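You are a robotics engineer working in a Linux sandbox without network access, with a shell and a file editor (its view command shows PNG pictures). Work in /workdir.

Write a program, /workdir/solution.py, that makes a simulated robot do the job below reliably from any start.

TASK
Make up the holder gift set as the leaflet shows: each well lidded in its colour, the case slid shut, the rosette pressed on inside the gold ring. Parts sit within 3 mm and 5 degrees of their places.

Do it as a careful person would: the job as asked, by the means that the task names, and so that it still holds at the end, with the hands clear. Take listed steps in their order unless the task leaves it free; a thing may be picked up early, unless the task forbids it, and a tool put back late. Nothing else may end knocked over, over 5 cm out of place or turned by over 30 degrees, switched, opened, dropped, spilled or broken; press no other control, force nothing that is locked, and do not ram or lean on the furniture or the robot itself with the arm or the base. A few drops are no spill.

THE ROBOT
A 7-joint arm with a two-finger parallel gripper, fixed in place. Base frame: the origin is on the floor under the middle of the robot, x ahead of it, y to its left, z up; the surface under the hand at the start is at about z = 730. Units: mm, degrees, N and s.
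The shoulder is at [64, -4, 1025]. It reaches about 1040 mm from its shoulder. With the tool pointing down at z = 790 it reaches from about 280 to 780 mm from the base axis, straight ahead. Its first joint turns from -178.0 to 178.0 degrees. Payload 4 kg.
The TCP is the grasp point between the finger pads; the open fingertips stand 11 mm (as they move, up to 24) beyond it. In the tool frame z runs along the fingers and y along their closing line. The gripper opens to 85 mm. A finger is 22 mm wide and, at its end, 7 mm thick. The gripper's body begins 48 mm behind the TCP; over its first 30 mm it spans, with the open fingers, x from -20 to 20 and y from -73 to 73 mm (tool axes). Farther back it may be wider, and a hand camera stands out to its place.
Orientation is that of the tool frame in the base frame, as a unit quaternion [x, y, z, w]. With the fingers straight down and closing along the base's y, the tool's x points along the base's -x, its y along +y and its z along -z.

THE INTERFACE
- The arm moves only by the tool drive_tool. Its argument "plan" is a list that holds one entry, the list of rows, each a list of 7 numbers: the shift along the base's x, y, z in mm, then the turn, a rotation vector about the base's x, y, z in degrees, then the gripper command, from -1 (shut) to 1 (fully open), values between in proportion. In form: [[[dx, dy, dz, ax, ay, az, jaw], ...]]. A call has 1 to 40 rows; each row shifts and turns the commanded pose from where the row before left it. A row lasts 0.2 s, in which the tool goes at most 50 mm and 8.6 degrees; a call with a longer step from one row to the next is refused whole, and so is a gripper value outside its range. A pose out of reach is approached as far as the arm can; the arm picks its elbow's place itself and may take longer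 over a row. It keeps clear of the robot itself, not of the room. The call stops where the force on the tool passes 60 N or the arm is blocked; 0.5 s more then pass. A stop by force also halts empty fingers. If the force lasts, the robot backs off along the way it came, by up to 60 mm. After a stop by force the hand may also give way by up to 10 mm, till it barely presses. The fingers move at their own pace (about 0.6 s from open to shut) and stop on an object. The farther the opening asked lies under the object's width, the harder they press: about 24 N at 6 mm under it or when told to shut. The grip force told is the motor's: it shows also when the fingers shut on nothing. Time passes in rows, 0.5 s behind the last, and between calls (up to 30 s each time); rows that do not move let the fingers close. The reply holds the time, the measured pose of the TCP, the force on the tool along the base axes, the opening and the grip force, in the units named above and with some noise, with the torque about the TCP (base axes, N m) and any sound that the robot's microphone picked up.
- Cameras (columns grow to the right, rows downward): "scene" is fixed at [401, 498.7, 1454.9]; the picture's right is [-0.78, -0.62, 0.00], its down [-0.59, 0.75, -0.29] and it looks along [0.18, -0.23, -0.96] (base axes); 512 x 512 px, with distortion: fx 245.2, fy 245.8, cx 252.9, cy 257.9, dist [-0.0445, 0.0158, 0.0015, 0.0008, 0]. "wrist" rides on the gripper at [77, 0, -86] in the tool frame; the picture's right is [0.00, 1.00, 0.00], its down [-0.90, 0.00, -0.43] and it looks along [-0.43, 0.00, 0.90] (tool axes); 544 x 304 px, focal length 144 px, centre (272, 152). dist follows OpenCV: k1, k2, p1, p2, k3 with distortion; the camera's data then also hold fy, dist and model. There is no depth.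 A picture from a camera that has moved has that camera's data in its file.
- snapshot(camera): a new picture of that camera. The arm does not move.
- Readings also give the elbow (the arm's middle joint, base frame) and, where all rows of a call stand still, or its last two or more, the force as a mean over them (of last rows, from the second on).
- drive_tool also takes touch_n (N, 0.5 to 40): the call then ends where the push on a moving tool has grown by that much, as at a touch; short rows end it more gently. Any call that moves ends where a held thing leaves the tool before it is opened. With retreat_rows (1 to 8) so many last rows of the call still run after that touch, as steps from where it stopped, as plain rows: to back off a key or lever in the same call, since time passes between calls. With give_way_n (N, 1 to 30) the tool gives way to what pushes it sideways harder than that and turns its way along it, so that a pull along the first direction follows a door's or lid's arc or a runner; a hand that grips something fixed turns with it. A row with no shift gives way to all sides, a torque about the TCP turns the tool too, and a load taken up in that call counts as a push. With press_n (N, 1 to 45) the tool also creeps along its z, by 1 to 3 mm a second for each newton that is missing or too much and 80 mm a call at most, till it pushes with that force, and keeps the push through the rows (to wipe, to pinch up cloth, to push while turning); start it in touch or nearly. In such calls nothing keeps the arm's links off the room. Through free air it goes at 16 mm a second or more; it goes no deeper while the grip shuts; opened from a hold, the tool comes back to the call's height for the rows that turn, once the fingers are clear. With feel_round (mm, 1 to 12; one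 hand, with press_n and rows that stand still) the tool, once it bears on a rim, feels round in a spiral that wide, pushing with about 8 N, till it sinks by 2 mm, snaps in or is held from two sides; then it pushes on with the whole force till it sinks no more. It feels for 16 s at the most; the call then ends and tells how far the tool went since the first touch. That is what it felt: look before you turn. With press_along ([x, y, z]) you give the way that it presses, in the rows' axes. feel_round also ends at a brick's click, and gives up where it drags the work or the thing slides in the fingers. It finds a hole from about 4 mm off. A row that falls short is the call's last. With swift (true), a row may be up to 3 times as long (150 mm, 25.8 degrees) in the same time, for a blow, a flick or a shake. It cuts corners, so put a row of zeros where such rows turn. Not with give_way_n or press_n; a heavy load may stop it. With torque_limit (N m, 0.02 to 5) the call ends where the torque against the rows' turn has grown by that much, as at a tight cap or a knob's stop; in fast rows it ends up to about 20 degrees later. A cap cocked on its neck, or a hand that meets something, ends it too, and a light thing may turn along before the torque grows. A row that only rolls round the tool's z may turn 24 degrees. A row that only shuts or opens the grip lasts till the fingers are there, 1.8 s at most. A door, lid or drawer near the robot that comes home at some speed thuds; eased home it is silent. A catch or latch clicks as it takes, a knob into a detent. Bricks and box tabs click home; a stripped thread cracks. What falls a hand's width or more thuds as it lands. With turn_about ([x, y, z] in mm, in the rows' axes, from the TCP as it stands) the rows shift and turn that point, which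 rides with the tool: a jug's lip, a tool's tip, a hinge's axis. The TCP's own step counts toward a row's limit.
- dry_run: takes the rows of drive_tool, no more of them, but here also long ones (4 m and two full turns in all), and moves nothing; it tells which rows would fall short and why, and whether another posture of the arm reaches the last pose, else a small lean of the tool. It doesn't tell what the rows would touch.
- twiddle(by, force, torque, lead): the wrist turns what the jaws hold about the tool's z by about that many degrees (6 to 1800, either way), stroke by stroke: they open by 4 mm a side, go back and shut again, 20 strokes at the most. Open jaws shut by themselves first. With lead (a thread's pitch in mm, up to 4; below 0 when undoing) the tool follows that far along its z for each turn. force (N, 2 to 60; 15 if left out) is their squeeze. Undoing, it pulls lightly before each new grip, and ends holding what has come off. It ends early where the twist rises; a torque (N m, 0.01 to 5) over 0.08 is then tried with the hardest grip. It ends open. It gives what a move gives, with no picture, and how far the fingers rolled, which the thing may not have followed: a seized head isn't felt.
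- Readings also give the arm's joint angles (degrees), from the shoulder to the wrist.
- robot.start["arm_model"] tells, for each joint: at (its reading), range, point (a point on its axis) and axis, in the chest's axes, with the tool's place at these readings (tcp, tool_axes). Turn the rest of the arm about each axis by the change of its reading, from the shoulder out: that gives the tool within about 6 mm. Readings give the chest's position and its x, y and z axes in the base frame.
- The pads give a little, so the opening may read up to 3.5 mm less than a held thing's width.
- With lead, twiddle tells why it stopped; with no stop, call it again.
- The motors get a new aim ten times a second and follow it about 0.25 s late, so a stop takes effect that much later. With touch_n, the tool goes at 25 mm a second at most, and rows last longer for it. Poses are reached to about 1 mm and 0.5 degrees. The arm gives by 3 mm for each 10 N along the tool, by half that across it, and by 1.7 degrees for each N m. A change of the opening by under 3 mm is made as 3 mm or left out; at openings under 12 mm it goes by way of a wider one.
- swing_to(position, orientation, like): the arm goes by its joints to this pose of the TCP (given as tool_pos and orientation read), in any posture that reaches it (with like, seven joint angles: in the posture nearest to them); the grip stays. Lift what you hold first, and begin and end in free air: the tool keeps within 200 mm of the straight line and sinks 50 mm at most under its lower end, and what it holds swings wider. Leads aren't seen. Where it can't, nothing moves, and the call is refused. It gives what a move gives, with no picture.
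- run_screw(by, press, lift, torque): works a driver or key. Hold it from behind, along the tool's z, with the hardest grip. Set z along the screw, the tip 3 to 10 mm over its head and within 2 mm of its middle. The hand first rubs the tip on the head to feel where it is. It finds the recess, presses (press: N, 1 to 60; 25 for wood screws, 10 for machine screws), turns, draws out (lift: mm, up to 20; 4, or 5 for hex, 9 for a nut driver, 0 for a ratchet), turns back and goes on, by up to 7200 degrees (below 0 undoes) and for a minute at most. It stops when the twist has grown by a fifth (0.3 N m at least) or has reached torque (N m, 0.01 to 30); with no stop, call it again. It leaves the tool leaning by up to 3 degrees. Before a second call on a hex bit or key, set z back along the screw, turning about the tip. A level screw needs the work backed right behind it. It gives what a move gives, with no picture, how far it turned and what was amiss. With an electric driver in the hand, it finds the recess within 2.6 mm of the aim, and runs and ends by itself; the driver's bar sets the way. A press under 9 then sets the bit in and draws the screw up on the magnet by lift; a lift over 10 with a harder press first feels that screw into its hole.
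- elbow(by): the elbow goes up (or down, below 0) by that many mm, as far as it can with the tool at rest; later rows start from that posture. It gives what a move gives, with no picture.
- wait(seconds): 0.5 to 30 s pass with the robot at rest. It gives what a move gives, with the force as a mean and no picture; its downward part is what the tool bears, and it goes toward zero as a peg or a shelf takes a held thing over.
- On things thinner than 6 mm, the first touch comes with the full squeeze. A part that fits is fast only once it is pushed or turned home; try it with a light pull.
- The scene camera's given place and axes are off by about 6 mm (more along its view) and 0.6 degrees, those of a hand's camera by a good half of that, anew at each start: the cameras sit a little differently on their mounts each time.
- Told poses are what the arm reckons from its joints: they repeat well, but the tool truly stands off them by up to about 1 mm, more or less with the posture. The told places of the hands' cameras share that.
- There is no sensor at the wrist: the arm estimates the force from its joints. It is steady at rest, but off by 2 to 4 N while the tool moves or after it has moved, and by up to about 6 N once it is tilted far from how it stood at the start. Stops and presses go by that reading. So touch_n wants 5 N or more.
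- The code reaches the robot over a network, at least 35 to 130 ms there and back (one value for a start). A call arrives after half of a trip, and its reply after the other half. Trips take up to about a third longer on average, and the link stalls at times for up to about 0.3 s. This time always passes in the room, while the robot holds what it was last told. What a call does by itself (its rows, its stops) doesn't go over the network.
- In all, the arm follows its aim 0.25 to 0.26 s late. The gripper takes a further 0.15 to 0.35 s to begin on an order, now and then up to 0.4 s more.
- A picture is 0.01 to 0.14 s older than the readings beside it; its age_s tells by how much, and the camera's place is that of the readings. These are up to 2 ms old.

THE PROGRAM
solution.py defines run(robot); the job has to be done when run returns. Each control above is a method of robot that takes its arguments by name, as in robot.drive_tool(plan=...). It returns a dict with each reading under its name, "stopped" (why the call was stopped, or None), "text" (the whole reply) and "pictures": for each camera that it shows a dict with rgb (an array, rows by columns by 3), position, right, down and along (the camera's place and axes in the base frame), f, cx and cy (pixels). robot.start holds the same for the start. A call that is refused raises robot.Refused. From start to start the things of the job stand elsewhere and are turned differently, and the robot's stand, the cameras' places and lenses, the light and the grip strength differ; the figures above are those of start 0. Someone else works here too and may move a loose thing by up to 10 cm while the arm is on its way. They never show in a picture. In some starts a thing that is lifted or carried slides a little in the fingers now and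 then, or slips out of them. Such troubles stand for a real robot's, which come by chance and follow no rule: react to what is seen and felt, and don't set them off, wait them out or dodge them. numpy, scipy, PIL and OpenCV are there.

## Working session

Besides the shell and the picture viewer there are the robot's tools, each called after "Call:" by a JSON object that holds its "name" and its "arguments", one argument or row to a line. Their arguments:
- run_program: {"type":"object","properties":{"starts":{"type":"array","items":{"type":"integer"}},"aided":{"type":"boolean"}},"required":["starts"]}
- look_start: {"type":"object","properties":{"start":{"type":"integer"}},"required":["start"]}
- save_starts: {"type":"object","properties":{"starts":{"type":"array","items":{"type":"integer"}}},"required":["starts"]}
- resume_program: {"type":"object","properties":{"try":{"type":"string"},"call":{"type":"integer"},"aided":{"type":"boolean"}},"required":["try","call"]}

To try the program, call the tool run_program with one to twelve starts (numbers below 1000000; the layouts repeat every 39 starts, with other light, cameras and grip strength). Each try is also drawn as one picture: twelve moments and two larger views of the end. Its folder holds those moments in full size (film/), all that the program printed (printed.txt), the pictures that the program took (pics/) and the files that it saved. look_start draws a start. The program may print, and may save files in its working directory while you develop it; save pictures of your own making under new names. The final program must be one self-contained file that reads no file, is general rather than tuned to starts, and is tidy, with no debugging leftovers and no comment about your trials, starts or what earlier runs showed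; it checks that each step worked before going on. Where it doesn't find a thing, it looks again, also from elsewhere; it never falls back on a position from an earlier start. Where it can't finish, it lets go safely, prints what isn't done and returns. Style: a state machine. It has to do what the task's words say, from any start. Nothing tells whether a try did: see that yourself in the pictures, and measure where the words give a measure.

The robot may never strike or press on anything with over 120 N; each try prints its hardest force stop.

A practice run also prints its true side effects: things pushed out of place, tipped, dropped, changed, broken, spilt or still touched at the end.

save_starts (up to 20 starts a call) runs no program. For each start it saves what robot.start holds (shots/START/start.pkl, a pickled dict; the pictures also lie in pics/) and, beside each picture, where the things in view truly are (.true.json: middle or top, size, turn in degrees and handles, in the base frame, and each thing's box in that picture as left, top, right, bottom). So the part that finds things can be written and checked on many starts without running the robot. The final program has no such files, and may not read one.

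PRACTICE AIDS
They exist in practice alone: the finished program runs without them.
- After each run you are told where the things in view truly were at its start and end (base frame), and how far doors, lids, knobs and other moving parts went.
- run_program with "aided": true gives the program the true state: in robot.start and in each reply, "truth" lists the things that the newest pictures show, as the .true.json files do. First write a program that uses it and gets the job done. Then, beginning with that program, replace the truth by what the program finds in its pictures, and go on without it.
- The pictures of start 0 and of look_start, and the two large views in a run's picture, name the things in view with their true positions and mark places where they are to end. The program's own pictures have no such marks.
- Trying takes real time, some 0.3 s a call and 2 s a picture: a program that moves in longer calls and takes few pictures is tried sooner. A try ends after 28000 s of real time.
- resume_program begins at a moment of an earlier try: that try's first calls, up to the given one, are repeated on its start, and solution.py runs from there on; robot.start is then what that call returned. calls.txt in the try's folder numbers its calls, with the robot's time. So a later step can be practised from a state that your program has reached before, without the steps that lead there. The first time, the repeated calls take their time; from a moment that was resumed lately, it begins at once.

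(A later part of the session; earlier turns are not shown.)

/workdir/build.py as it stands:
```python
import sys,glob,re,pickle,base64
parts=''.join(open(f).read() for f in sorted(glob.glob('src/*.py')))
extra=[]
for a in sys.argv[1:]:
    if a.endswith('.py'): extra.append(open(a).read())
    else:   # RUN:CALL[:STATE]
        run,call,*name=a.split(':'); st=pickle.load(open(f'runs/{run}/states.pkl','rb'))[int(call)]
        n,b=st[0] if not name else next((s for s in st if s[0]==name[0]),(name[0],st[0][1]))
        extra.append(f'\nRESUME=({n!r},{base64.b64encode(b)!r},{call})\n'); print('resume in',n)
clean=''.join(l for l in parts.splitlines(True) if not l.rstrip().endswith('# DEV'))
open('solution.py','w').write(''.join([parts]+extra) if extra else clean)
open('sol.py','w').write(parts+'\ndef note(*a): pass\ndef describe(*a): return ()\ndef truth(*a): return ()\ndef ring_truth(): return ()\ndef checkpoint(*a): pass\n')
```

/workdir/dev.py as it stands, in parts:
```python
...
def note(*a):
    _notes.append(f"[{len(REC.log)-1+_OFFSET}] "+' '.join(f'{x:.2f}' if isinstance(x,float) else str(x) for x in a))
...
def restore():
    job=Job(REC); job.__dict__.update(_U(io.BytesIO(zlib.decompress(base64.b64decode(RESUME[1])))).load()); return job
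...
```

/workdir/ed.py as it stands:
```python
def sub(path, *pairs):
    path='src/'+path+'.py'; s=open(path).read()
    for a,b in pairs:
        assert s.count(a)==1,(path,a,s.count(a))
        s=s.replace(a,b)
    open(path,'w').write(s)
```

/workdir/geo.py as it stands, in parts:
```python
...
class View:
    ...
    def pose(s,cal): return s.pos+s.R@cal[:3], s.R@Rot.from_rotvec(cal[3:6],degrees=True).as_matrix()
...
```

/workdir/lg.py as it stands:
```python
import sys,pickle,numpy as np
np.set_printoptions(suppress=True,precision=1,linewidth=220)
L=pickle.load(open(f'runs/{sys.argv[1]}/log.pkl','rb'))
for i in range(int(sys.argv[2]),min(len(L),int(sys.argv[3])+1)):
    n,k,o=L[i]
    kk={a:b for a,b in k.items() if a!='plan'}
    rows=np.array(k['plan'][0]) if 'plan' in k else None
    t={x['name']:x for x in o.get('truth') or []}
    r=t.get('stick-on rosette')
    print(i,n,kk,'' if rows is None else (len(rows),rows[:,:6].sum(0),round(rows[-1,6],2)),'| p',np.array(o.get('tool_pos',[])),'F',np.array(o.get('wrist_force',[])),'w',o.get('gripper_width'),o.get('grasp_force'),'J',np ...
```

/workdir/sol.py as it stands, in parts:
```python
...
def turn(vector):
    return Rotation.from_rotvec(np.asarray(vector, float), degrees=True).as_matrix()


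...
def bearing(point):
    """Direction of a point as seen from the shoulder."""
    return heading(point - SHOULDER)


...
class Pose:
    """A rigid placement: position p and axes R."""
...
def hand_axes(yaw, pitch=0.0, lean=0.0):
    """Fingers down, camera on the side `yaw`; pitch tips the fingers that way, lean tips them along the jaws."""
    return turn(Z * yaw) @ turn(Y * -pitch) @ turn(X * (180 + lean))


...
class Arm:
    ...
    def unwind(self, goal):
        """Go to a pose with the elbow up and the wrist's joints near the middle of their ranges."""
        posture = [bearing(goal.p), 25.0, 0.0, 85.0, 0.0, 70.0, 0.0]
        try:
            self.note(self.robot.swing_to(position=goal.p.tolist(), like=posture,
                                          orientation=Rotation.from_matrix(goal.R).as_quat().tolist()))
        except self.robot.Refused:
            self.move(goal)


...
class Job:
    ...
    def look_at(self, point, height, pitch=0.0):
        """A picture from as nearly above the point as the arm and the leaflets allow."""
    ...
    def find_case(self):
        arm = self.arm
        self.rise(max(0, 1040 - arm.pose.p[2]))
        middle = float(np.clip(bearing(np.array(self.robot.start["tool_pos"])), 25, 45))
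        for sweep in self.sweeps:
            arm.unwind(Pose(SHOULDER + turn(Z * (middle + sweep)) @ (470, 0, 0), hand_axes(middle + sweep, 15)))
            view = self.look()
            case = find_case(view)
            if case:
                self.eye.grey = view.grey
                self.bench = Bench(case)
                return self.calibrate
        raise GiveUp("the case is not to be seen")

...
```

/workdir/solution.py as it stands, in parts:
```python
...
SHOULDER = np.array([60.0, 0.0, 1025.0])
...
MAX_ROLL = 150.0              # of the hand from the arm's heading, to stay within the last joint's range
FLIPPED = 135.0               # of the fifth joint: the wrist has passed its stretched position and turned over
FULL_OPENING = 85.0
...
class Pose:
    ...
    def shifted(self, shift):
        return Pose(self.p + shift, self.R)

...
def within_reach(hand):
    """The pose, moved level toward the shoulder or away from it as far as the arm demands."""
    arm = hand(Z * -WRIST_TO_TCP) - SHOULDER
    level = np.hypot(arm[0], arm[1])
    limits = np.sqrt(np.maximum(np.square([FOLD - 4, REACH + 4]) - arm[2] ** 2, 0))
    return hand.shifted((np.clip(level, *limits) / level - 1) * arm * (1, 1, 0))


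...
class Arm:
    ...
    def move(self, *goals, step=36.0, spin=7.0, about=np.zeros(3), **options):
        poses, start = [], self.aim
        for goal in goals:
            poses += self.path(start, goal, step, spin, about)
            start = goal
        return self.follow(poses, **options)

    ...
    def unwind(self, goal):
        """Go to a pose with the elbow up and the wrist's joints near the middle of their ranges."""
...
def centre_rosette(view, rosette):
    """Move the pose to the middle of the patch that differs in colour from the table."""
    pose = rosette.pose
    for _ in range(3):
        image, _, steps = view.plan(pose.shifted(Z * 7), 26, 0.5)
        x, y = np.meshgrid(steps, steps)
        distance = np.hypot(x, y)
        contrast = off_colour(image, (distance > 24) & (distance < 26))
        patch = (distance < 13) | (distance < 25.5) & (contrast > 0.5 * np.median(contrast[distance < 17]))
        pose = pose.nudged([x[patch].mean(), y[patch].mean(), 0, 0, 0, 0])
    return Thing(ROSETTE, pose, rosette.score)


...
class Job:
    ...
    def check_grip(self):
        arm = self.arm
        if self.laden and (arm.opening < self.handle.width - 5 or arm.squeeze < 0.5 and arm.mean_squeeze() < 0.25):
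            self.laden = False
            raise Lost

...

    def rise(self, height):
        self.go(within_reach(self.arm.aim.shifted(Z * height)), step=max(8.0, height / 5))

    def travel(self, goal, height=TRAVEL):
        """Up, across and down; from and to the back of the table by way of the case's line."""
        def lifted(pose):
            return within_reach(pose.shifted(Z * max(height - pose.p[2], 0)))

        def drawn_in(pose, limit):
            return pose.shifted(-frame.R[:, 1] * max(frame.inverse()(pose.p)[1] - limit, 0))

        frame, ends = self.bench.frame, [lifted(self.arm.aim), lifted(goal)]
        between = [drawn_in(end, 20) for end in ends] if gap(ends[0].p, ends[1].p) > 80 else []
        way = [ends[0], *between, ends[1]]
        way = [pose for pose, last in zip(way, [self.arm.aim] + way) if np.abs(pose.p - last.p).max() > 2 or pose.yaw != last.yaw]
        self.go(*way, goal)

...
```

```bash
cd /workdir && python3 lg.py 091_start4043 237 256 | cut -c1-300
```

```text
237 snapshot {'camera': 'wrist'}  | p [] F [] w None None J []  ([406.0, 425.0, 740.0], 0)
238 drive_tool {} (9, array([-150.4,  107. ,  -19.9,   -0. ,    0. ,   -0. ]), np.float64(0.41)) | p [355.1 373.3 831.6] F [ 0.2 -1.4  1. ] w 60.0 0.0 J [ 41.  38. -17.  98.  14.  46. -19.]  ([406.0, 425.0, 740.0], 0)
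239 snapshot {'camera': 'wrist'}  | p [] F [] w None None J []  ([406.0, 425.0, 740.0], 0)
240 drive_tool {} (12, array([ 91.8,  61.7, -41.9,  18.8, -34.6, -33. ]), np.float64(-0.72)) | p [447.9 435.7 789.8] F [ 0.5 -2.5  0.6] w 11.6 0.0 J [ 91.  54.  42. 110.  18.   1. -76.]  ([406.0, 425.0, 740.0], 0)
241 drive_tool {'touch_n': 5} (9, array([ -0.1,  -0.3, -31.9,  -0. ,  -0. ,  -0.1]), np.float64(-0.72)) | p [448.3 435.2 758.1] F [ 0.7 -3.6  1.5] w 11.6 0.0 J [ 91.  58.  42. 109.  16.  -2. -77.]  ([406.0, 425.0, 740.0], 0)
242 drive_tool {'touch_n': 15.0} (40, array([-240.9,  -51.2,    0. ,    0. ,    0. ,    0. ]), np.float64(-0.72)) | p [207.6 382.7 758.2] F [ 0.8 -2.1  0.8] w 11.6 0.1 J [111.  49.  18. 127. -97. -26.  11.]  ([189.0, 379.0, 740.0], 0)
243 drive_tool {} (1, array([4.9, 1. , 0. , 0. , 0. , 0. ]), np.float64(-0.72)) | p [213.  384.5 758.4] F [-0.1 -2.6  0.6] w 11.6 0.1 J [110.  49.  18. 127. -96. -26.  12.]  ([189.0, 379.0, 740.0], 0)
244 drive_tool {} (6, array([ 0.,  0., 30.,  0.,  0.,  0.]), np.float64(-0.72)) | p [212.7 384.4 788.2] F [ 1.  -3.9  1.5] w 11.6 0.1 J [ 109.   43.   17.  127. -103.  -29.   20.]  ([189.0, 379.0, 740.0], 0)
245 drive_tool {} (13, array([-39.6, -25.4,  44.1, -18.9,  34.5,  33.1]), np.float64(0.41)) | p [173.1 359.  832.6] F [ 0.2 -1.7  0.9] w 60.4 0.0 J [  40.   36.  -46.  116. -141.  -43.  115.]  ([189.0, 379.0, 740.0], 0)
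246 snapshot {'camera': 'wrist'}  | p [] F [] w None None J []  ([189.0, 379.0, 740.0], 0)
247 drive_tool {} (4, array([ 47.2,  51. , -43.6,  -0.1,   0.1,   0.1]), np.float64(-0.72)) | p [219.5 410.1 788.4] F [ 0.4 -0.8  1.4] w 12.0 0.0 J [  42.   46.  -41.  106. -137.  -45.  118.]  ([189.0, 379.0, 740.0], 0)
248 drive_tool {'touch_n': 5} (9, array([  0.2,  -0. , -31.9,   0. ,   0.1,   0. ]), np.float64(-0.72)) | p [219.8 409.9 757.1] F [-0.5 -1.5  2.3] w 12.0 0.0 J [  44.   50.  -39.  107. -133.  -41.  115.]  ([189.0, 379.0, 740.0], 0)
249 drive_tool {'touch_n': 15.0} (10, array([-39.7, -39.9,  -0.1,   0. ,   0. ,   0. ]), np.float64(-0.72)) | p [179.7 369.8 757. ] F [ 0.1 -0.5  0.8] w 12.0 0.0 J [  47.   45.  -36.  117. -131.  -34.  107.]  ([160.0, 349.0, 740.0], 0)
250 drive_tool {} (1, array([3.5, 3.5, 0. , 0. , 0. , 0. ]), np.float64(-0.72)) | p [183.8 373.7 757.5] F [-0.6 -1.1  1. ] w 12.0 0.0 J [  47.   46.  -37.  116. -131.  -35.  108.]  ([160.0, 349.0, 740.0], 0)
251 drive_tool {} (6, array([ 0.,  0., 30., -0.,  0.,  0.]), np.float64(-0.72)) | p [183.4 373.2 787.2] F [-0.6 -0.2  0.7] w 12.0 0.0 J [  44.   43.  -41.  115. -135.  -40.  111.]  ([160.0, 349.0, 740.0], 0)
252 drive_tool {} (4, array([-12.6, -12.6,  45.2,   0.1,   0.2,  -0. ]), np.float64(0.41)) | p [171.  360.9 832. ] F [ 0.3 -1.5  1.7] w 60.4 0.1 J [  40.   37.  -47.  116. -141.  -44.  115.]  ([160.0, 349.0, 740.0], 0)
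253 snapshot {'camera': 'wrist'}  | p [] F [] w None None J []  ([160.0, 349.0, 740.0], 0)
254 drive_tool {} (17, array([-23.4, -25.3, -44.7,   0. , -16.3,  90. ]), np.float64(0.22)) | p [147.5 335.5 788.3] F [-0.5 -1.4  2. ] w 52.4 0.0 J [ 53.  39. -45. 138. -85. -38. 137.]  ([160.0, 349.0, 740.0], 0)
255 drive_tool {} (2, array([ 1.3,  1.4, -6. ,  0. , -0.1, -0.1]), np.float64(0.22)) | p [148.5 337.1 781.9] F [ 0.1 -2.9  1.8] w 52.4 0.1 J [ 53.  40. -44. 138. -83. -38. 136.]  ([160.0, 349.0, 740.0], 0)
256 drive_tool {'touch_n': 5} (10, array([  6.7,   6.5, -28.6,   0. ,  -0.1,  -0.1]), np.float64(0.22)) | p [155.5 343.5 753.1] F [ 0.  -2.3  0.7] w 52.4 0.1 J [ 54.  46. -42. 138. -75. -41. 130.]  ([160.0, 349.0, 740.0], 0)
```

```bash
cd /workdir && cp -r src src_v6 && python3 - <<'E'
from ed import sub
sub('h_job',
('''        for _ in range(3):
            arrived = self.arm.move(*goals, **options)
            self.check_grip()
            if arrived:
                return
            if self.arm.flipped:
                self.arm.unwind(within_reach(self.arm.pose.shifted(Z * 70)))
''','''        for failures in range(4):
            arrived = self.arm.move(*goals, **options)
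            self.check_grip()
            if arrived:
                return
            if failures and self.arm.flipped:
                self.right_wrist()
'''),
('''    def rise(self, height):
''','''    def right_wrist(self):
        """Turn a flipped wrist back.  The hand swings wide on the way, so that is done high above the table."""
        high = within_reach(self.arm.aim.shifted(Z * max(0, SHOULDER[2] - self.arm.aim.p[2])))
        self.arm.move(high)
        self.arm.unwind(high)

    def rise(self, height):
'''),
('''        frame, ends = self.bench.frame, [lifted(self.arm.aim), lifted(goal)]
''','''        if self.arm.flipped and not self.laden:
            self.right_wrist()
        frame, ends = self.bench.frame, [lifted(self.arm.aim), lifted(goal)]
'''))
sub('a_head',('FLIPPED = 135.0 ','FLIPPED = 125.0 '))
E
grep -n "def within_reach" -A14 src/*.py | cut -c1-170; python3 build.py dev.py 091_start4043:244:choose; wc -c solution.py
```

```text
src/b_geom.py:90:def within_reach(hand):
src/b_geom.py-91-    """The pose, moved level toward the shoulder or away from it as far as the arm demands."""
src/b_geom.py-92-    arm = hand(Z * -WRIST_TO_TCP) - SHOULDER
src/b_geom.py-93-    level = np.hypot(arm[0], arm[1])
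src/b_geom.py-94-    limits = np.sqrt(np.maximum(np.square([FOLD - 4, REACH + 4]) - arm[2] ** 2, 0))
src/b_geom.py-95-    return hand.shifted((np.clip(level, *limits) / level - 1) * arm * (1, 1, 0))
src/b_geom.py-96-
resume in choose
159272 solution.py
```

Call:
{"name": "resume_program", "arguments": {
  "try": "091_start4043",
  "call": 244,
  "aided": true
}}

```text
start 4043: the program ran to its end; ended at 541 s after 56 calls; force stops 0; side effects: none; picture: runs/092_start4043/film.png
truly, at the start (base frame, mm): waxed holder block middle [460.0, 591.0, 746.0], turned 90.0 degrees; waxed holder block middle [298.0, 287.0, 746.0], turned 48.0 degrees; waxed holder block middle [397.0, 235.0, 746.0], turned 116.0 degrees; knobbed lid middle [355.0, 171.0, 743.0], turned 42.0 degrees; knobbed lid middle [553.0, 126.0, 743.0], turned -37.0 degrees; knobbed lid middle [481.0, 102.0, 743.0], turned -73.0 degrees; knobbed lid middle [258.0, 408.0, 743.0], turned 24.0 degrees; knobbed lid middle [716.0, 180.0, 743.0], turned 64.0 degrees; knobbed lid middle [524.0, 216.0, 743.0], turned -45.0 degrees; sliding fretwork lid middle [648.0, -3.0, 752.0], turned -45.0 degrees; stick-on rosette middle [406.0, 425.0, 740.0], turned -26.0 degrees; wooden collar middle [136.0, 519.0, 754.0], turned -49.0 degrees; narrow ribbon reel middle [95.0, 560.0, 763.0], turned 130.0 degrees; narrow ribbon reel middle [54.0, 601.0, 763.0], turned 130.0 degrees; narrow ribbon reel middle [13.0, 642.0, 763.0], turned 130.0 degrees; stop peg middle [-57.0, 676.0, 758.0], turned -45.0 degrees
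truly, at the end (base frame, mm): waxed holder block middle [610.0, 272.0, 752.0], turned 45.0 degrees; waxed holder block middle [511.0, 370.0, 752.0], turned 45.0 degrees; knobbed lid middle [526.0, 384.0, 774.0], turned 56.0 degrees; knobbed lid middle [496.0, 354.0, 775.0], turned 9.0 degrees; knobbed lid middle [626.0, 288.0, 775.0], turned 79.0 degrees; knobbed lid middle [596.0, 256.0, 775.0], turned -60.0 degrees; sliding fretwork lid middle [564.0, 318.0, 802.0], turned -45.0 degrees; stick-on rosette middle [562.0, 321.0, 806.0], turned 138.0 degrees; presentation case middle [560.0, 321.0, 766.0], turned -45.0 degrees; leaflet middle [766.0, 423.0, 863.0], turned -40.0 degrees
```

```bash
cd /workdir && cut -c1-200 runs/092_start4043/notes.txt | tail -42; python3 lg.py 092_start4043 1 10 | cut -c1-280; python3 build.py && cp solution.py final_v2.py && python3 -m pyflakes solution.py; wc solution.py
```

```text
[244] == choose
[244] == herd
[246]   seen rosette 0.7874942 [-304.5 -223.8    0. ] ERR [ 0.2 -2.3  0.5] yaw -12.0 tilt 0
[246]   edge 1.00 [ 0.  -1.9  0. ] [ 0.  0. -0.]
[246]   inset 51.05
[246]   push [ -0.  -56.5   0. ] tip 0.00
[251]   pushed [0.9 0.1 0.1] [ 1.6 -1.1  1.5]
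[253] == choose
[253] == herd
[257]   seen rosette 0.86735046 [-303.1 -263.9    0. ] ERR [ 0.9 -0.7  0.5] yaw 14.7 tilt 0
[257]   edge 1.00 [0.  0.4 0. ] [0.  0.  0.1]
[257]   inset 10.56
[257] == pinch
[262]   squeeze 42.00 42.40 0.00
[264]   squeeze 41.60 41.20 0.10
[266]   squeeze 41.20 41.20 0.10
[268]   squeeze 40.80 41.20 0.00
[270]   squeeze 40.40 40.80 0.40
[272]   squeeze 40.00 40.80 0.30
[274]   squeeze 39.60 40.40 1.30
[277] == stick
[281]   over 0.95 [0.3 0.4 0.3] [ 0.  -0.1 -0.1] ERR [-0.2  0.2  0.7] yaw -2.9 tilt 11
[283]   touch [0.1 0.2 0.3] [-1.  -0.3  2.3]
[283] == release
[287]   density 0.68
[287]   clings? [-0.5  0.5  0. ] TRUE [1.8 1.4]
[287] == check_top
[289]   case 0.63 [-1.1 -0.2  0.1] [0. 0. 0.]
[289]   result 0.80 [-0.6  0.2  0.4] [ 0.1  0.1 -0. ] ERR [-0.   0.2  0.1] yaw -0.0 tilt 0
[289]   density 0.76
[289]   ring [1.5 1.  0. ] False ERR [-0.3 -0.2  1.1] yaw -3.0 tilt 0 TRUE [1.8 1.4]
[289] == press
[292]   pressed [ 0.7  0.6 -1.4] [-4.5 -1.7 18.1]
[296]   density 0.62
[296]   clings? [ 1.5 -0.5  0. ] TRUE [1.1 0.7]
[296] == check_top
[298]   case 0.65 [-0.8 -0.2  0.2] [0. 0. 0.]
[298]   result 0.80 [-0.5  0.5  0.4] [ 0.1  0.  -0.1] ERR [-0.4 -0.1  0.2] yaw -0.0 tilt 0
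[298]   density 0.75
[298]   ring [2. 1. 0.] True ERR [0.5 0.2 1.2] yaw -3.0 tilt 0 TRUE [1.1 0.7]
[298] == choose
[298] == finish
1 drive_tool {} (13, array([-39.6, -25.4,  44.1, -18.9,  34.5,  33.1]), np.float64(0.41)) | p [172.4 358.4 832.5] F [ 0.5 -1.4  0.7] w 60.4 0.1 J [  40.   36.  -46.  116. -142.  -43.  115.]  ([189.0, 379.0, 740.0], 0)
2 snapshot {'camera': 'wrist'}  | p [] F [] w None None J []  ([189.0, 379.0, 740.0], 0)
3 drive_tool {} (8, array([  0. ,   0. , 192.6,   0. ,   0. ,  -0. ]), np.float64(-0.72)) | p [ 172.5  359.  1025.3] F [-0.5 -0.9  0.5] w 12.0 0.2 J [  26.   20.  -62.   97. -161.  -73.  132.]  ([189.0, 379.0, 740.0], 0)
4 drive_tool {} (1, array([ 0.1, -0. , -0.1, -0.1,  0.1,  0. ]), np.float64(-0.72)) | p [ 172.6  358.9 1024.8] F [-0.3 -1.   0.7] w 12.0 0.0 J [  27.   20.  -62.   97. -161.  -73.  132.]  ([189.0, 379.0, 740.0], 0)
5 drive_tool {} (10, array([  47.4,   50.8, -236.1,   -0.2,    0. ,   -0. ]), np.float64(-0.72)) | p [220.1 410.1 788.6] F [ 0.8 -0.2  1.6] w 12.0 0.0 J [  42.   47.  -42.  106. -136.  -45.  118.]  ([189.0, 379.0, 740.0], 0)
6 drive_tool {'touch_n': 5} (9, array([ -0. ,  -0.1, -31.9,  -0. ,  -0. ,  -0. ]), np.float64(-0.72)) | p [220.3 410.  757.8] F [ 0.7 -1.   1.8] w 12.0 0.1 J [  43.   50.  -40.  107. -133.  -41.  115.]  ([189.0, 379.0, 740.0], 0)
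7 drive_tool {'touch_n': 15.0} (10, array([-40.1, -40.1,  -0.3,   0. ,   0. ,   0. ]), np.float64(-0.72)) | p [180.8 369.2 756.9] F [ 0.3 -1.9  1.5] w 12.0 0.2 J [  46.   45.  -37.  117. -131.  -34.  107.]  ([160.0, 349.0, 740.0], 0)
8 drive_tool {} (1, array([3.5, 3.5, 0. , 0. , 0. , 0. ]), np.float64(-0.72)) | p [184.2 374.1 757.3] F [-0.2 -1.9  1.1] w 12.0 0.0 J [  46.   46.  -37.  116. -131.  -35.  108.]  ([160.0, 349.0, 740.0], 0)
9 drive_tool {} (6, array([ 0.,  0., 30., -0.,  0., -0.]), np.float64(-0.72)) | p [184.2 373.5 787.2] F [ 0.6 -1.4  1.4] w 12.0 0.1 J [  43.   43.  -42.  115. -135.  -40.  111.]  ([160.0, 349.0, 740.0], 0)
10 drive_tool {} (9, array([  0.,   0., 238.,   0.,  -0.,   0.]), np.float64(0.41)) | p [ 183.6  373.3 1025. ] F [-0.1 -1.6  0.8] w 60.4 0.1 J [  29.   23.  -61.   94. -159.  -75.  132.]  ([160.0, 349.0, 740.0], 0)
  2147  13082 105402 solution.py
python3.13: No module named pyflakes
```

```bash
cd /workdir && cat > exp40.py <<'E'
def main(robot):
    job=restore(); arm=job.arm
    job.look_at(job.target.pose.p,190)
    for z0,dz in ((960,0),(960,70),(960,130),(1025,70),(1025,130)):
        high=within_reach(arm.aim.shifted(Z*(z0-arm.aim.p[2]))); arm.move(high)
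        goal=within_reach(high.shifted(Z*dz))
        try:
            r=robot.swing_to(position=goal.p.tolist(), like=[bearing(goal.p), 25.0, 0.0, 85.0, 0.0, 70.0, 0.0], orientation=Rotation.from_matrix(goal.R).as_quat().tolist())
            print(z0,dz,'ok',r['joint angles'],r['text'][:300]); break
        except robot.Refused as e: print(z0,dz,e)
E
python3 build.py dev.py exp40.py 091_start4043:244:choose
```

```text
resume in choose
```

Call:
{"name": "resume_program", "arguments": {
  "try": "091_start4043",
  "call": 244
}}

```text
start 4043: the program ran to its end; ended at 453 s after 4 calls; force stops 0; side effects: none; picture: runs/093_start4043/film.png
truly, at the start (base frame, mm): waxed holder block middle [460.0, 591.0, 746.0], turned 90.0 degrees; waxed holder block middle [298.0, 287.0, 746.0], turned 48.0 degrees; waxed holder block middle [397.0, 235.0, 746.0], turned 116.0 degrees; knobbed lid middle [355.0, 171.0, 743.0], turned 42.0 degrees; knobbed lid middle [553.0, 126.0, 743.0], turned -37.0 degrees; knobbed lid middle [481.0, 102.0, 743.0], turned -73.0 degrees; knobbed lid middle [258.0, 408.0, 743.0], turned 24.0 degrees; knobbed lid middle [716.0, 180.0, 743.0], turned 64.0 degrees; knobbed lid middle [524.0, 216.0, 743.0], turned -45.0 degrees; sliding fretwork lid middle [648.0, -3.0, 752.0], turned -45.0 degrees; stick-on rosette middle [406.0, 425.0, 740.0], turned -26.0 degrees; wooden collar middle [136.0, 519.0, 754.0], turned -49.0 degrees; narrow ribbon reel middle [95.0, 560.0, 763.0], turned 130.0 degrees; narrow ribbon reel middle [54.0, 601.0, 763.0], turned 130.0 degrees; narrow ribbon reel middle [13.0, 642.0, 763.0], turned 130.0 degrees; stop peg middle [-57.0, 676.0, 758.0], turned -45.0 degrees
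truly, at the end (base frame, mm): waxed holder block middle [610.0, 272.0, 752.0], turned 45.0 degrees; waxed holder block middle [511.0, 370.0, 752.0], turned 45.0 degrees; knobbed lid middle [526.0, 384.0, 774.0], turned 56.0 degrees; knobbed lid middle [496.0, 354.0, 775.0], turned 9.0 degrees; knobbed lid middle [626.0, 288.0, 775.0], turned 79.0 degrees; knobbed lid middle [596.0, 256.0, 775.0], turned -60.0 degrees; sliding fretwork lid middle [563.0, 318.0, 802.0], turned -45.0 degrees; stick-on rosette middle [189.0, 379.0, 740.0], turned -33.0 degrees; wooden collar middle [136.0, 519.0, 754.0], turned -49.0 degrees; narrow ribbon reel middle [95.0, 560.0, 763.0], turned 130.0 degrees; narrow ribbon reel middle [54.0, 601.0, 763.0], turned 130.0 degrees; narrow ribbon reel middle [13.0, 642.0, 763.0], turned 130.0 degrees; stop peg middle [-57.0, 676.0, 758.0], turned -45.0 degrees; presentation case middle [560.0, 321.0, 766.0], turned -45.0 degrees
960 0 ok [92.4, 15.1, 25.1, 107.1, -7.3, 59.3, -19.1] t: 452.8
tool_pos: [172.6, 358.9, 960.1]
orientation: [0.923, 0.385, 0.001, 0.0]
wrist_force: [-0.6, -1.3, 0.7]
moment: [0.12, -0.05, -0.06]
gripper_width: 11.6
grasp_force: 0.0
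joint angles: [92.4, 15.1, 25.1, 107.1, -7.3, 59.3, -19.1]
elbow: [60.9, 112.0, 1430.0]
chest position: [-0.0, -0.1, 1024.
```

```bash
cd /workdir && cat runs/093*/printed.txt | cut -c1-600
```

```text
960 0 ok [92.4, 15.1, 25.1, 107.1, -7.3, 59.3, -19.1] t: 452.8
tool_pos: [172.6, 358.9, 960.1]
orientation: [0.923, 0.385, 0.001, 0.0]
wrist_force: [-0.6, -1.3, 0.7]
moment: [0.12, -0.05, -0.06]
gripper_width: 11.6
grasp_force: 0.0
joint angles: [92.4, 15.1, 25.1, 107.1, -7.3, 59.3, -19.1]
elbow: [60.9, 112.0, 1430.0]
chest position: [-0.0, -0.1, 1024.
```

```bash
cd /workdir && cat > exp40.py <<'E'
def main(robot):
    job=restore(); arm=job.arm
    job.look_at(job.target.pose.p,190)
    for z0,dz in ((1025,0),(1025,70),(1025,-70),(990,0),(960,70),(960,130)):
        high=within_reach(arm.aim.shifted(Z*(z0-arm.aim.p[2]))); arm.move(high)
        goal=within_reach(high.shifted(Z*dz))
        try:
            r=robot.swing_to(position=goal.p.tolist(), like=[bearing(goal.p), 25.0, 0.0, 85.0, 0.0, 70.0, 0.0], orientation=Rotation.from_matrix(goal.R).as_quat().tolist())
            print(z0,dz,'ok',r['joint angles']); break
        except robot.Refused as e: print(z0,dz,e)
E
python3 build.py dev.py exp40.py 091_start4043:244:choose
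```

```text
resume in choose
```

Call:
{"name": "resume_program", "arguments": {
  "try": "091_start4043",
  "call": 244
}}

```text
start 4043: the program ran to its end; ended at 460 s after 6 calls; force stops 0; side effects: none; picture: runs/094_start4043/film.png
truly, at the start (base frame, mm): waxed holder block middle [460.0, 591.0, 746.0], turned 90.0 degrees; waxed holder block middle [298.0, 287.0, 746.0], turned 48.0 degrees; waxed holder block middle [397.0, 235.0, 746.0], turned 116.0 degrees; knobbed lid middle [355.0, 171.0, 743.0], turned 42.0 degrees; knobbed lid middle [553.0, 126.0, 743.0], turned -37.0 degrees; knobbed lid middle [481.0, 102.0, 743.0], turned -73.0 degrees; knobbed lid middle [258.0, 408.0, 743.0], turned 24.0 degrees; knobbed lid middle [716.0, 180.0, 743.0], turned 64.0 degrees; knobbed lid middle [524.0, 216.0, 743.0], turned -45.0 degrees; sliding fretwork lid middle [648.0, -3.0, 752.0], turned -45.0 degrees; stick-on rosette middle [406.0, 425.0, 740.0], turned -26.0 degrees; wooden collar middle [136.0, 519.0, 754.0], turned -49.0 degrees; narrow ribbon reel middle [95.0, 560.0, 763.0], turned 130.0 degrees; narrow ribbon reel middle [54.0, 601.0, 763.0], turned 130.0 degrees; narrow ribbon reel middle [13.0, 642.0, 763.0], turned 130.0 degrees; stop peg middle [-57.0, 676.0, 758.0], turned -45.0 degrees
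truly, at the end (base frame, mm): waxed holder block middle [610.0, 272.0, 752.0], turned 45.0 degrees; waxed holder block middle [511.0, 370.0, 752.0], turned 45.0 degrees; knobbed lid middle [526.0, 384.0, 774.0], turned 56.0 degrees; knobbed lid middle [496.0, 354.0, 775.0], turned 9.0 degrees; knobbed lid middle [626.0, 288.0, 775.0], turned 79.0 degrees; knobbed lid middle [596.0, 256.0, 775.0], turned -60.0 degrees; sliding fretwork lid middle [563.0, 318.0, 802.0], turned -45.0 degrees; stick-on rosette middle [189.0, 379.0, 740.0], turned -33.0 degrees; wooden collar middle [136.0, 519.0, 754.0], turned -49.0 degrees; narrow ribbon reel middle [95.0, 560.0, 763.0], turned 130.0 degrees; narrow ribbon reel middle [54.0, 601.0, 763.0], turned 130.0 degrees
1025 0 it found no way there; nothing moved
1025 70 ok [72.5, 8.6, 0.5, 88.0, -0.4, 83.2, -27.2]
```

```bash
cd /workdir && cat runs/094*/printed.txt | cut -c1-600
```

```text
1025 0 it found no way there; nothing moved
1025 70 ok [72.5, 8.6, 0.5, 88.0, -0.4, 83.2, -27.2]
```

```bash
cd /workdir && python3 - <<'E'
from ed import sub
sub('h_job',
('''        self.arm.move(high)
        self.arm.unwind(high)
''','''        self.arm.move(high)
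        for lift in (70, 0, 130, -50):
            if self.arm.unwind(within_reach(high.shifted(Z * lift))):
                break
'''),
('''            arm.unwind(Pose(SHOULDER + turn(Z * (middle + sweep)) @ (470, 0, 0), hand_axes(middle + sweep, 15)))
''','''            lookout = Pose(SHOULDER + turn(Z * (middle + sweep)) @ (470, 0, 0), hand_axes(middle + sweep, 15))
            if not arm.unwind(lookout):
                arm.move(lookout)
'''))
sub('c_arm',
('''near the middle of their ranges."""''','''near the middle of their ranges.  False if there is no way."""'''),
('''            self.note(self.robot.swing_to(position=goal.p.tolist(), like=posture,
                                          orientation=Rotation.from_matrix(goal.R).as_quat().tolist()))
        except self.robot.Refused:
            self.move(goal)''','''            return self.note(self.robot.swing_to(position=goal.p.tolist(), like=posture,
                                                 orientation=Rotation.from_matrix(goal.R).as_quat().tolist()))
        except self.robot.Refused:
            return False'''))
E
python3 build.py dev.py 091_start4043:244:choose
```

```text
resume in choose
```

Call:
{"name": "resume_program", "arguments": {
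  "try": "091_start4043",
  "call": 244,
  "aided": true
}}

```text
start 4043: the program ran to its end; ended at 547 s after 55 calls; force stops 0; side effects: none; picture: runs/095_start4043/film.png
truly, at the start (base frame, mm): waxed holder block middle [460.0, 591.0, 746.0], turned 90.0 degrees; waxed holder block middle [298.0, 287.0, 746.0], turned 48.0 degrees; waxed holder block middle [397.0, 235.0, 746.0], turned 116.0 degrees; knobbed lid middle [355.0, 171.0, 743.0], turned 42.0 degrees; knobbed lid middle [553.0, 126.0, 743.0], turned -37.0 degrees; knobbed lid middle [481.0, 102.0, 743.0], turned -73.0 degrees; knobbed lid middle [258.0, 408.0, 743.0], turned 24.0 degrees; knobbed lid middle [716.0, 180.0, 743.0], turned 64.0 degrees; knobbed lid middle [524.0, 216.0, 743.0], turned -45.0 degrees; sliding fretwork lid middle [648.0, -3.0, 752.0], turned -45.0 degrees; stick-on rosette middle [406.0, 425.0, 740.0], turned -26.0 degrees; wooden collar middle [136.0, 519.0, 754.0], turned -49.0 degrees; narrow ribbon reel middle [95.0, 560.0, 763.0], turned 130.0 degrees; narrow ribbon reel middle [54.0, 601.0, 763.0], turned 130.0 degrees; narrow ribbon reel middle [13.0, 642.0, 763.0], turned 130.0 degrees; stop peg middle [-57.0, 676.0, 758.0], turned -45.0 degrees
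truly, at the end (base frame, mm): waxed holder block middle [610.0, 272.0, 752.0], turned 45.0 degrees; waxed holder block middle [511.0, 370.0, 752.0], turned 45.0 degrees; knobbed lid middle [526.0, 384.0, 774.0], turned 56.0 degrees; knobbed lid middle [496.0, 354.0, 775.0], turned 9.0 degrees; knobbed lid middle [626.0, 288.0, 775.0], turned 79.0 degrees; knobbed lid middle [596.0, 256.0, 775.0], turned -60.0 degrees; sliding fretwork lid middle [564.0, 318.0, 802.0], turned -45.0 degrees; stick-on rosette middle [561.0, 320.0, 806.0], turned 142.0 degrees; presentation case middle [560.0, 321.0, 766.0], turned -45.0 degrees; leaflet middle [766.0, 423.0, 863.0], turned -40.0 degrees
```

```bash
cd /workdir && cut -c1-200 runs/095_start4043/notes.txt | grep -E "ring|==" | tr '\n' ';'; echo; python3 lg.py 095_start4043 1 8 | cut -c1-330; python3 build.py && cp solution.py final_v2.py; wc solution.py; python3 -c "import ast;ast.parse(open('solution.py').read())"; grep -c DEV solution.py
```

```text
[244] == choose;[244] == herd;[253] == choose;[253] == herd;[255] == pinch;[275] == stick;[281] == release;[285] == check_top;[287]   ring [2. 0. 0.] False ERR [0.3 0.  0.8] yaw -7.0 tilt 0 TRUE [ 1.8 -0. ];[287] == press;[294] == check_top;[296]   ring [2. 0. 0.] True ERR [0.4 0.7 1.2] yaw -7.0 tilt 0 TRUE [ 1.1 -0.7];[296] == choose;[296] == finish;
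1 drive_tool {} (13, array([-39.6, -25.4,  44.1, -18.9,  34.5,  33.1]), np.float64(0.41)) | p [172.7 358.9 832.3] F [ 0.2 -1.7  0.9] w 60.4 0.1 J [  40.   36.  -46.  116. -141.  -43.  115.]  ([189.0, 379.0, 740.0], 0)
2 snapshot {'camera': 'wrist'}  | p [] F [] w None None J []  ([189.0, 379.0, 740.0], 0)
3 drive_tool {} (8, array([  0. ,   0. , 192.7,  -0. ,  -0. ,   0. ]), np.float64(-0.72)) | p [ 172.5  358.7 1025.2] F [-0.5 -1.   0.7] w 12.0 0.2 J [  26.   21.  -63.   97. -161.  -74.  132.]  ([189.0, 379.0, 740.0], 0)
4 swing_to {'position': [172.7910081291744, 359.0275120137014, 1155.0], 'like': [72.55952334957558, 25.0, 0.0, 85.0, 0.0, 70.0, 0.0], 'orientation': [0.9237976232270121, 0.38287959187518233, 0.0008997867506384673, -0.0005998578337587615]}  | p [ 172.5  359.  1154.9] F [-0.6 -1.3  1. ] w 12.0 0.0 J [ 75.   8.   3.  78.  -1.  94. 
5 drive_tool {} (14, array([  47.3,   50.7, -366.1,   -0.4,    0.1,    0.2]), np.float64(-0.72)) | p [219.6 409.5 788.4] F [ 0.8 -1.   1.3] w 12.0 0.0 J [ 71.  38.   3. 107.  -2.  36. -21.]  ([189.0, 379.0, 740.0], 0)
6 drive_tool {'touch_n': 5} (9, array([  0.1,   0.1, -31.9,   0.1,   0. ,   0. ]), np.float64(-0.72)) | p [219.4 409.2 757.2] F [-0.5 -0.7  1.1] w 12.0 0.1 J [ 70.  42.   2. 108.  -3.  31. -21.]  ([189.0, 379.0, 740.0], 0)
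7 drive_tool {'touch_n': 15.0} (10, array([-39.4, -39.6,  -0.1,   0. ,   0. ,   0. ]), np.float64(-0.72)) | p [180.6 369.1 757.4] F [ 1.1 -0.7  0.4] w 12.0 0.0 J [ 73.  38.   2. 118.  -3.  24. -23.]  ([161.0, 348.0, 740.0], 0)
8 drive_tool {} (1, array([3.5, 3.5, 0. , 0. , 0. , 0. ]), np.float64(-0.72)) | p [184.8 373.  757.8] F [ 0.1 -0.9  0.5] w 12.0 0.0 J [ 73.  39.   2. 117.  -3.  25. -23.]  ([161.0, 348.0, 740.0], 0)
  2151  13107 105613 solution.py
0
```

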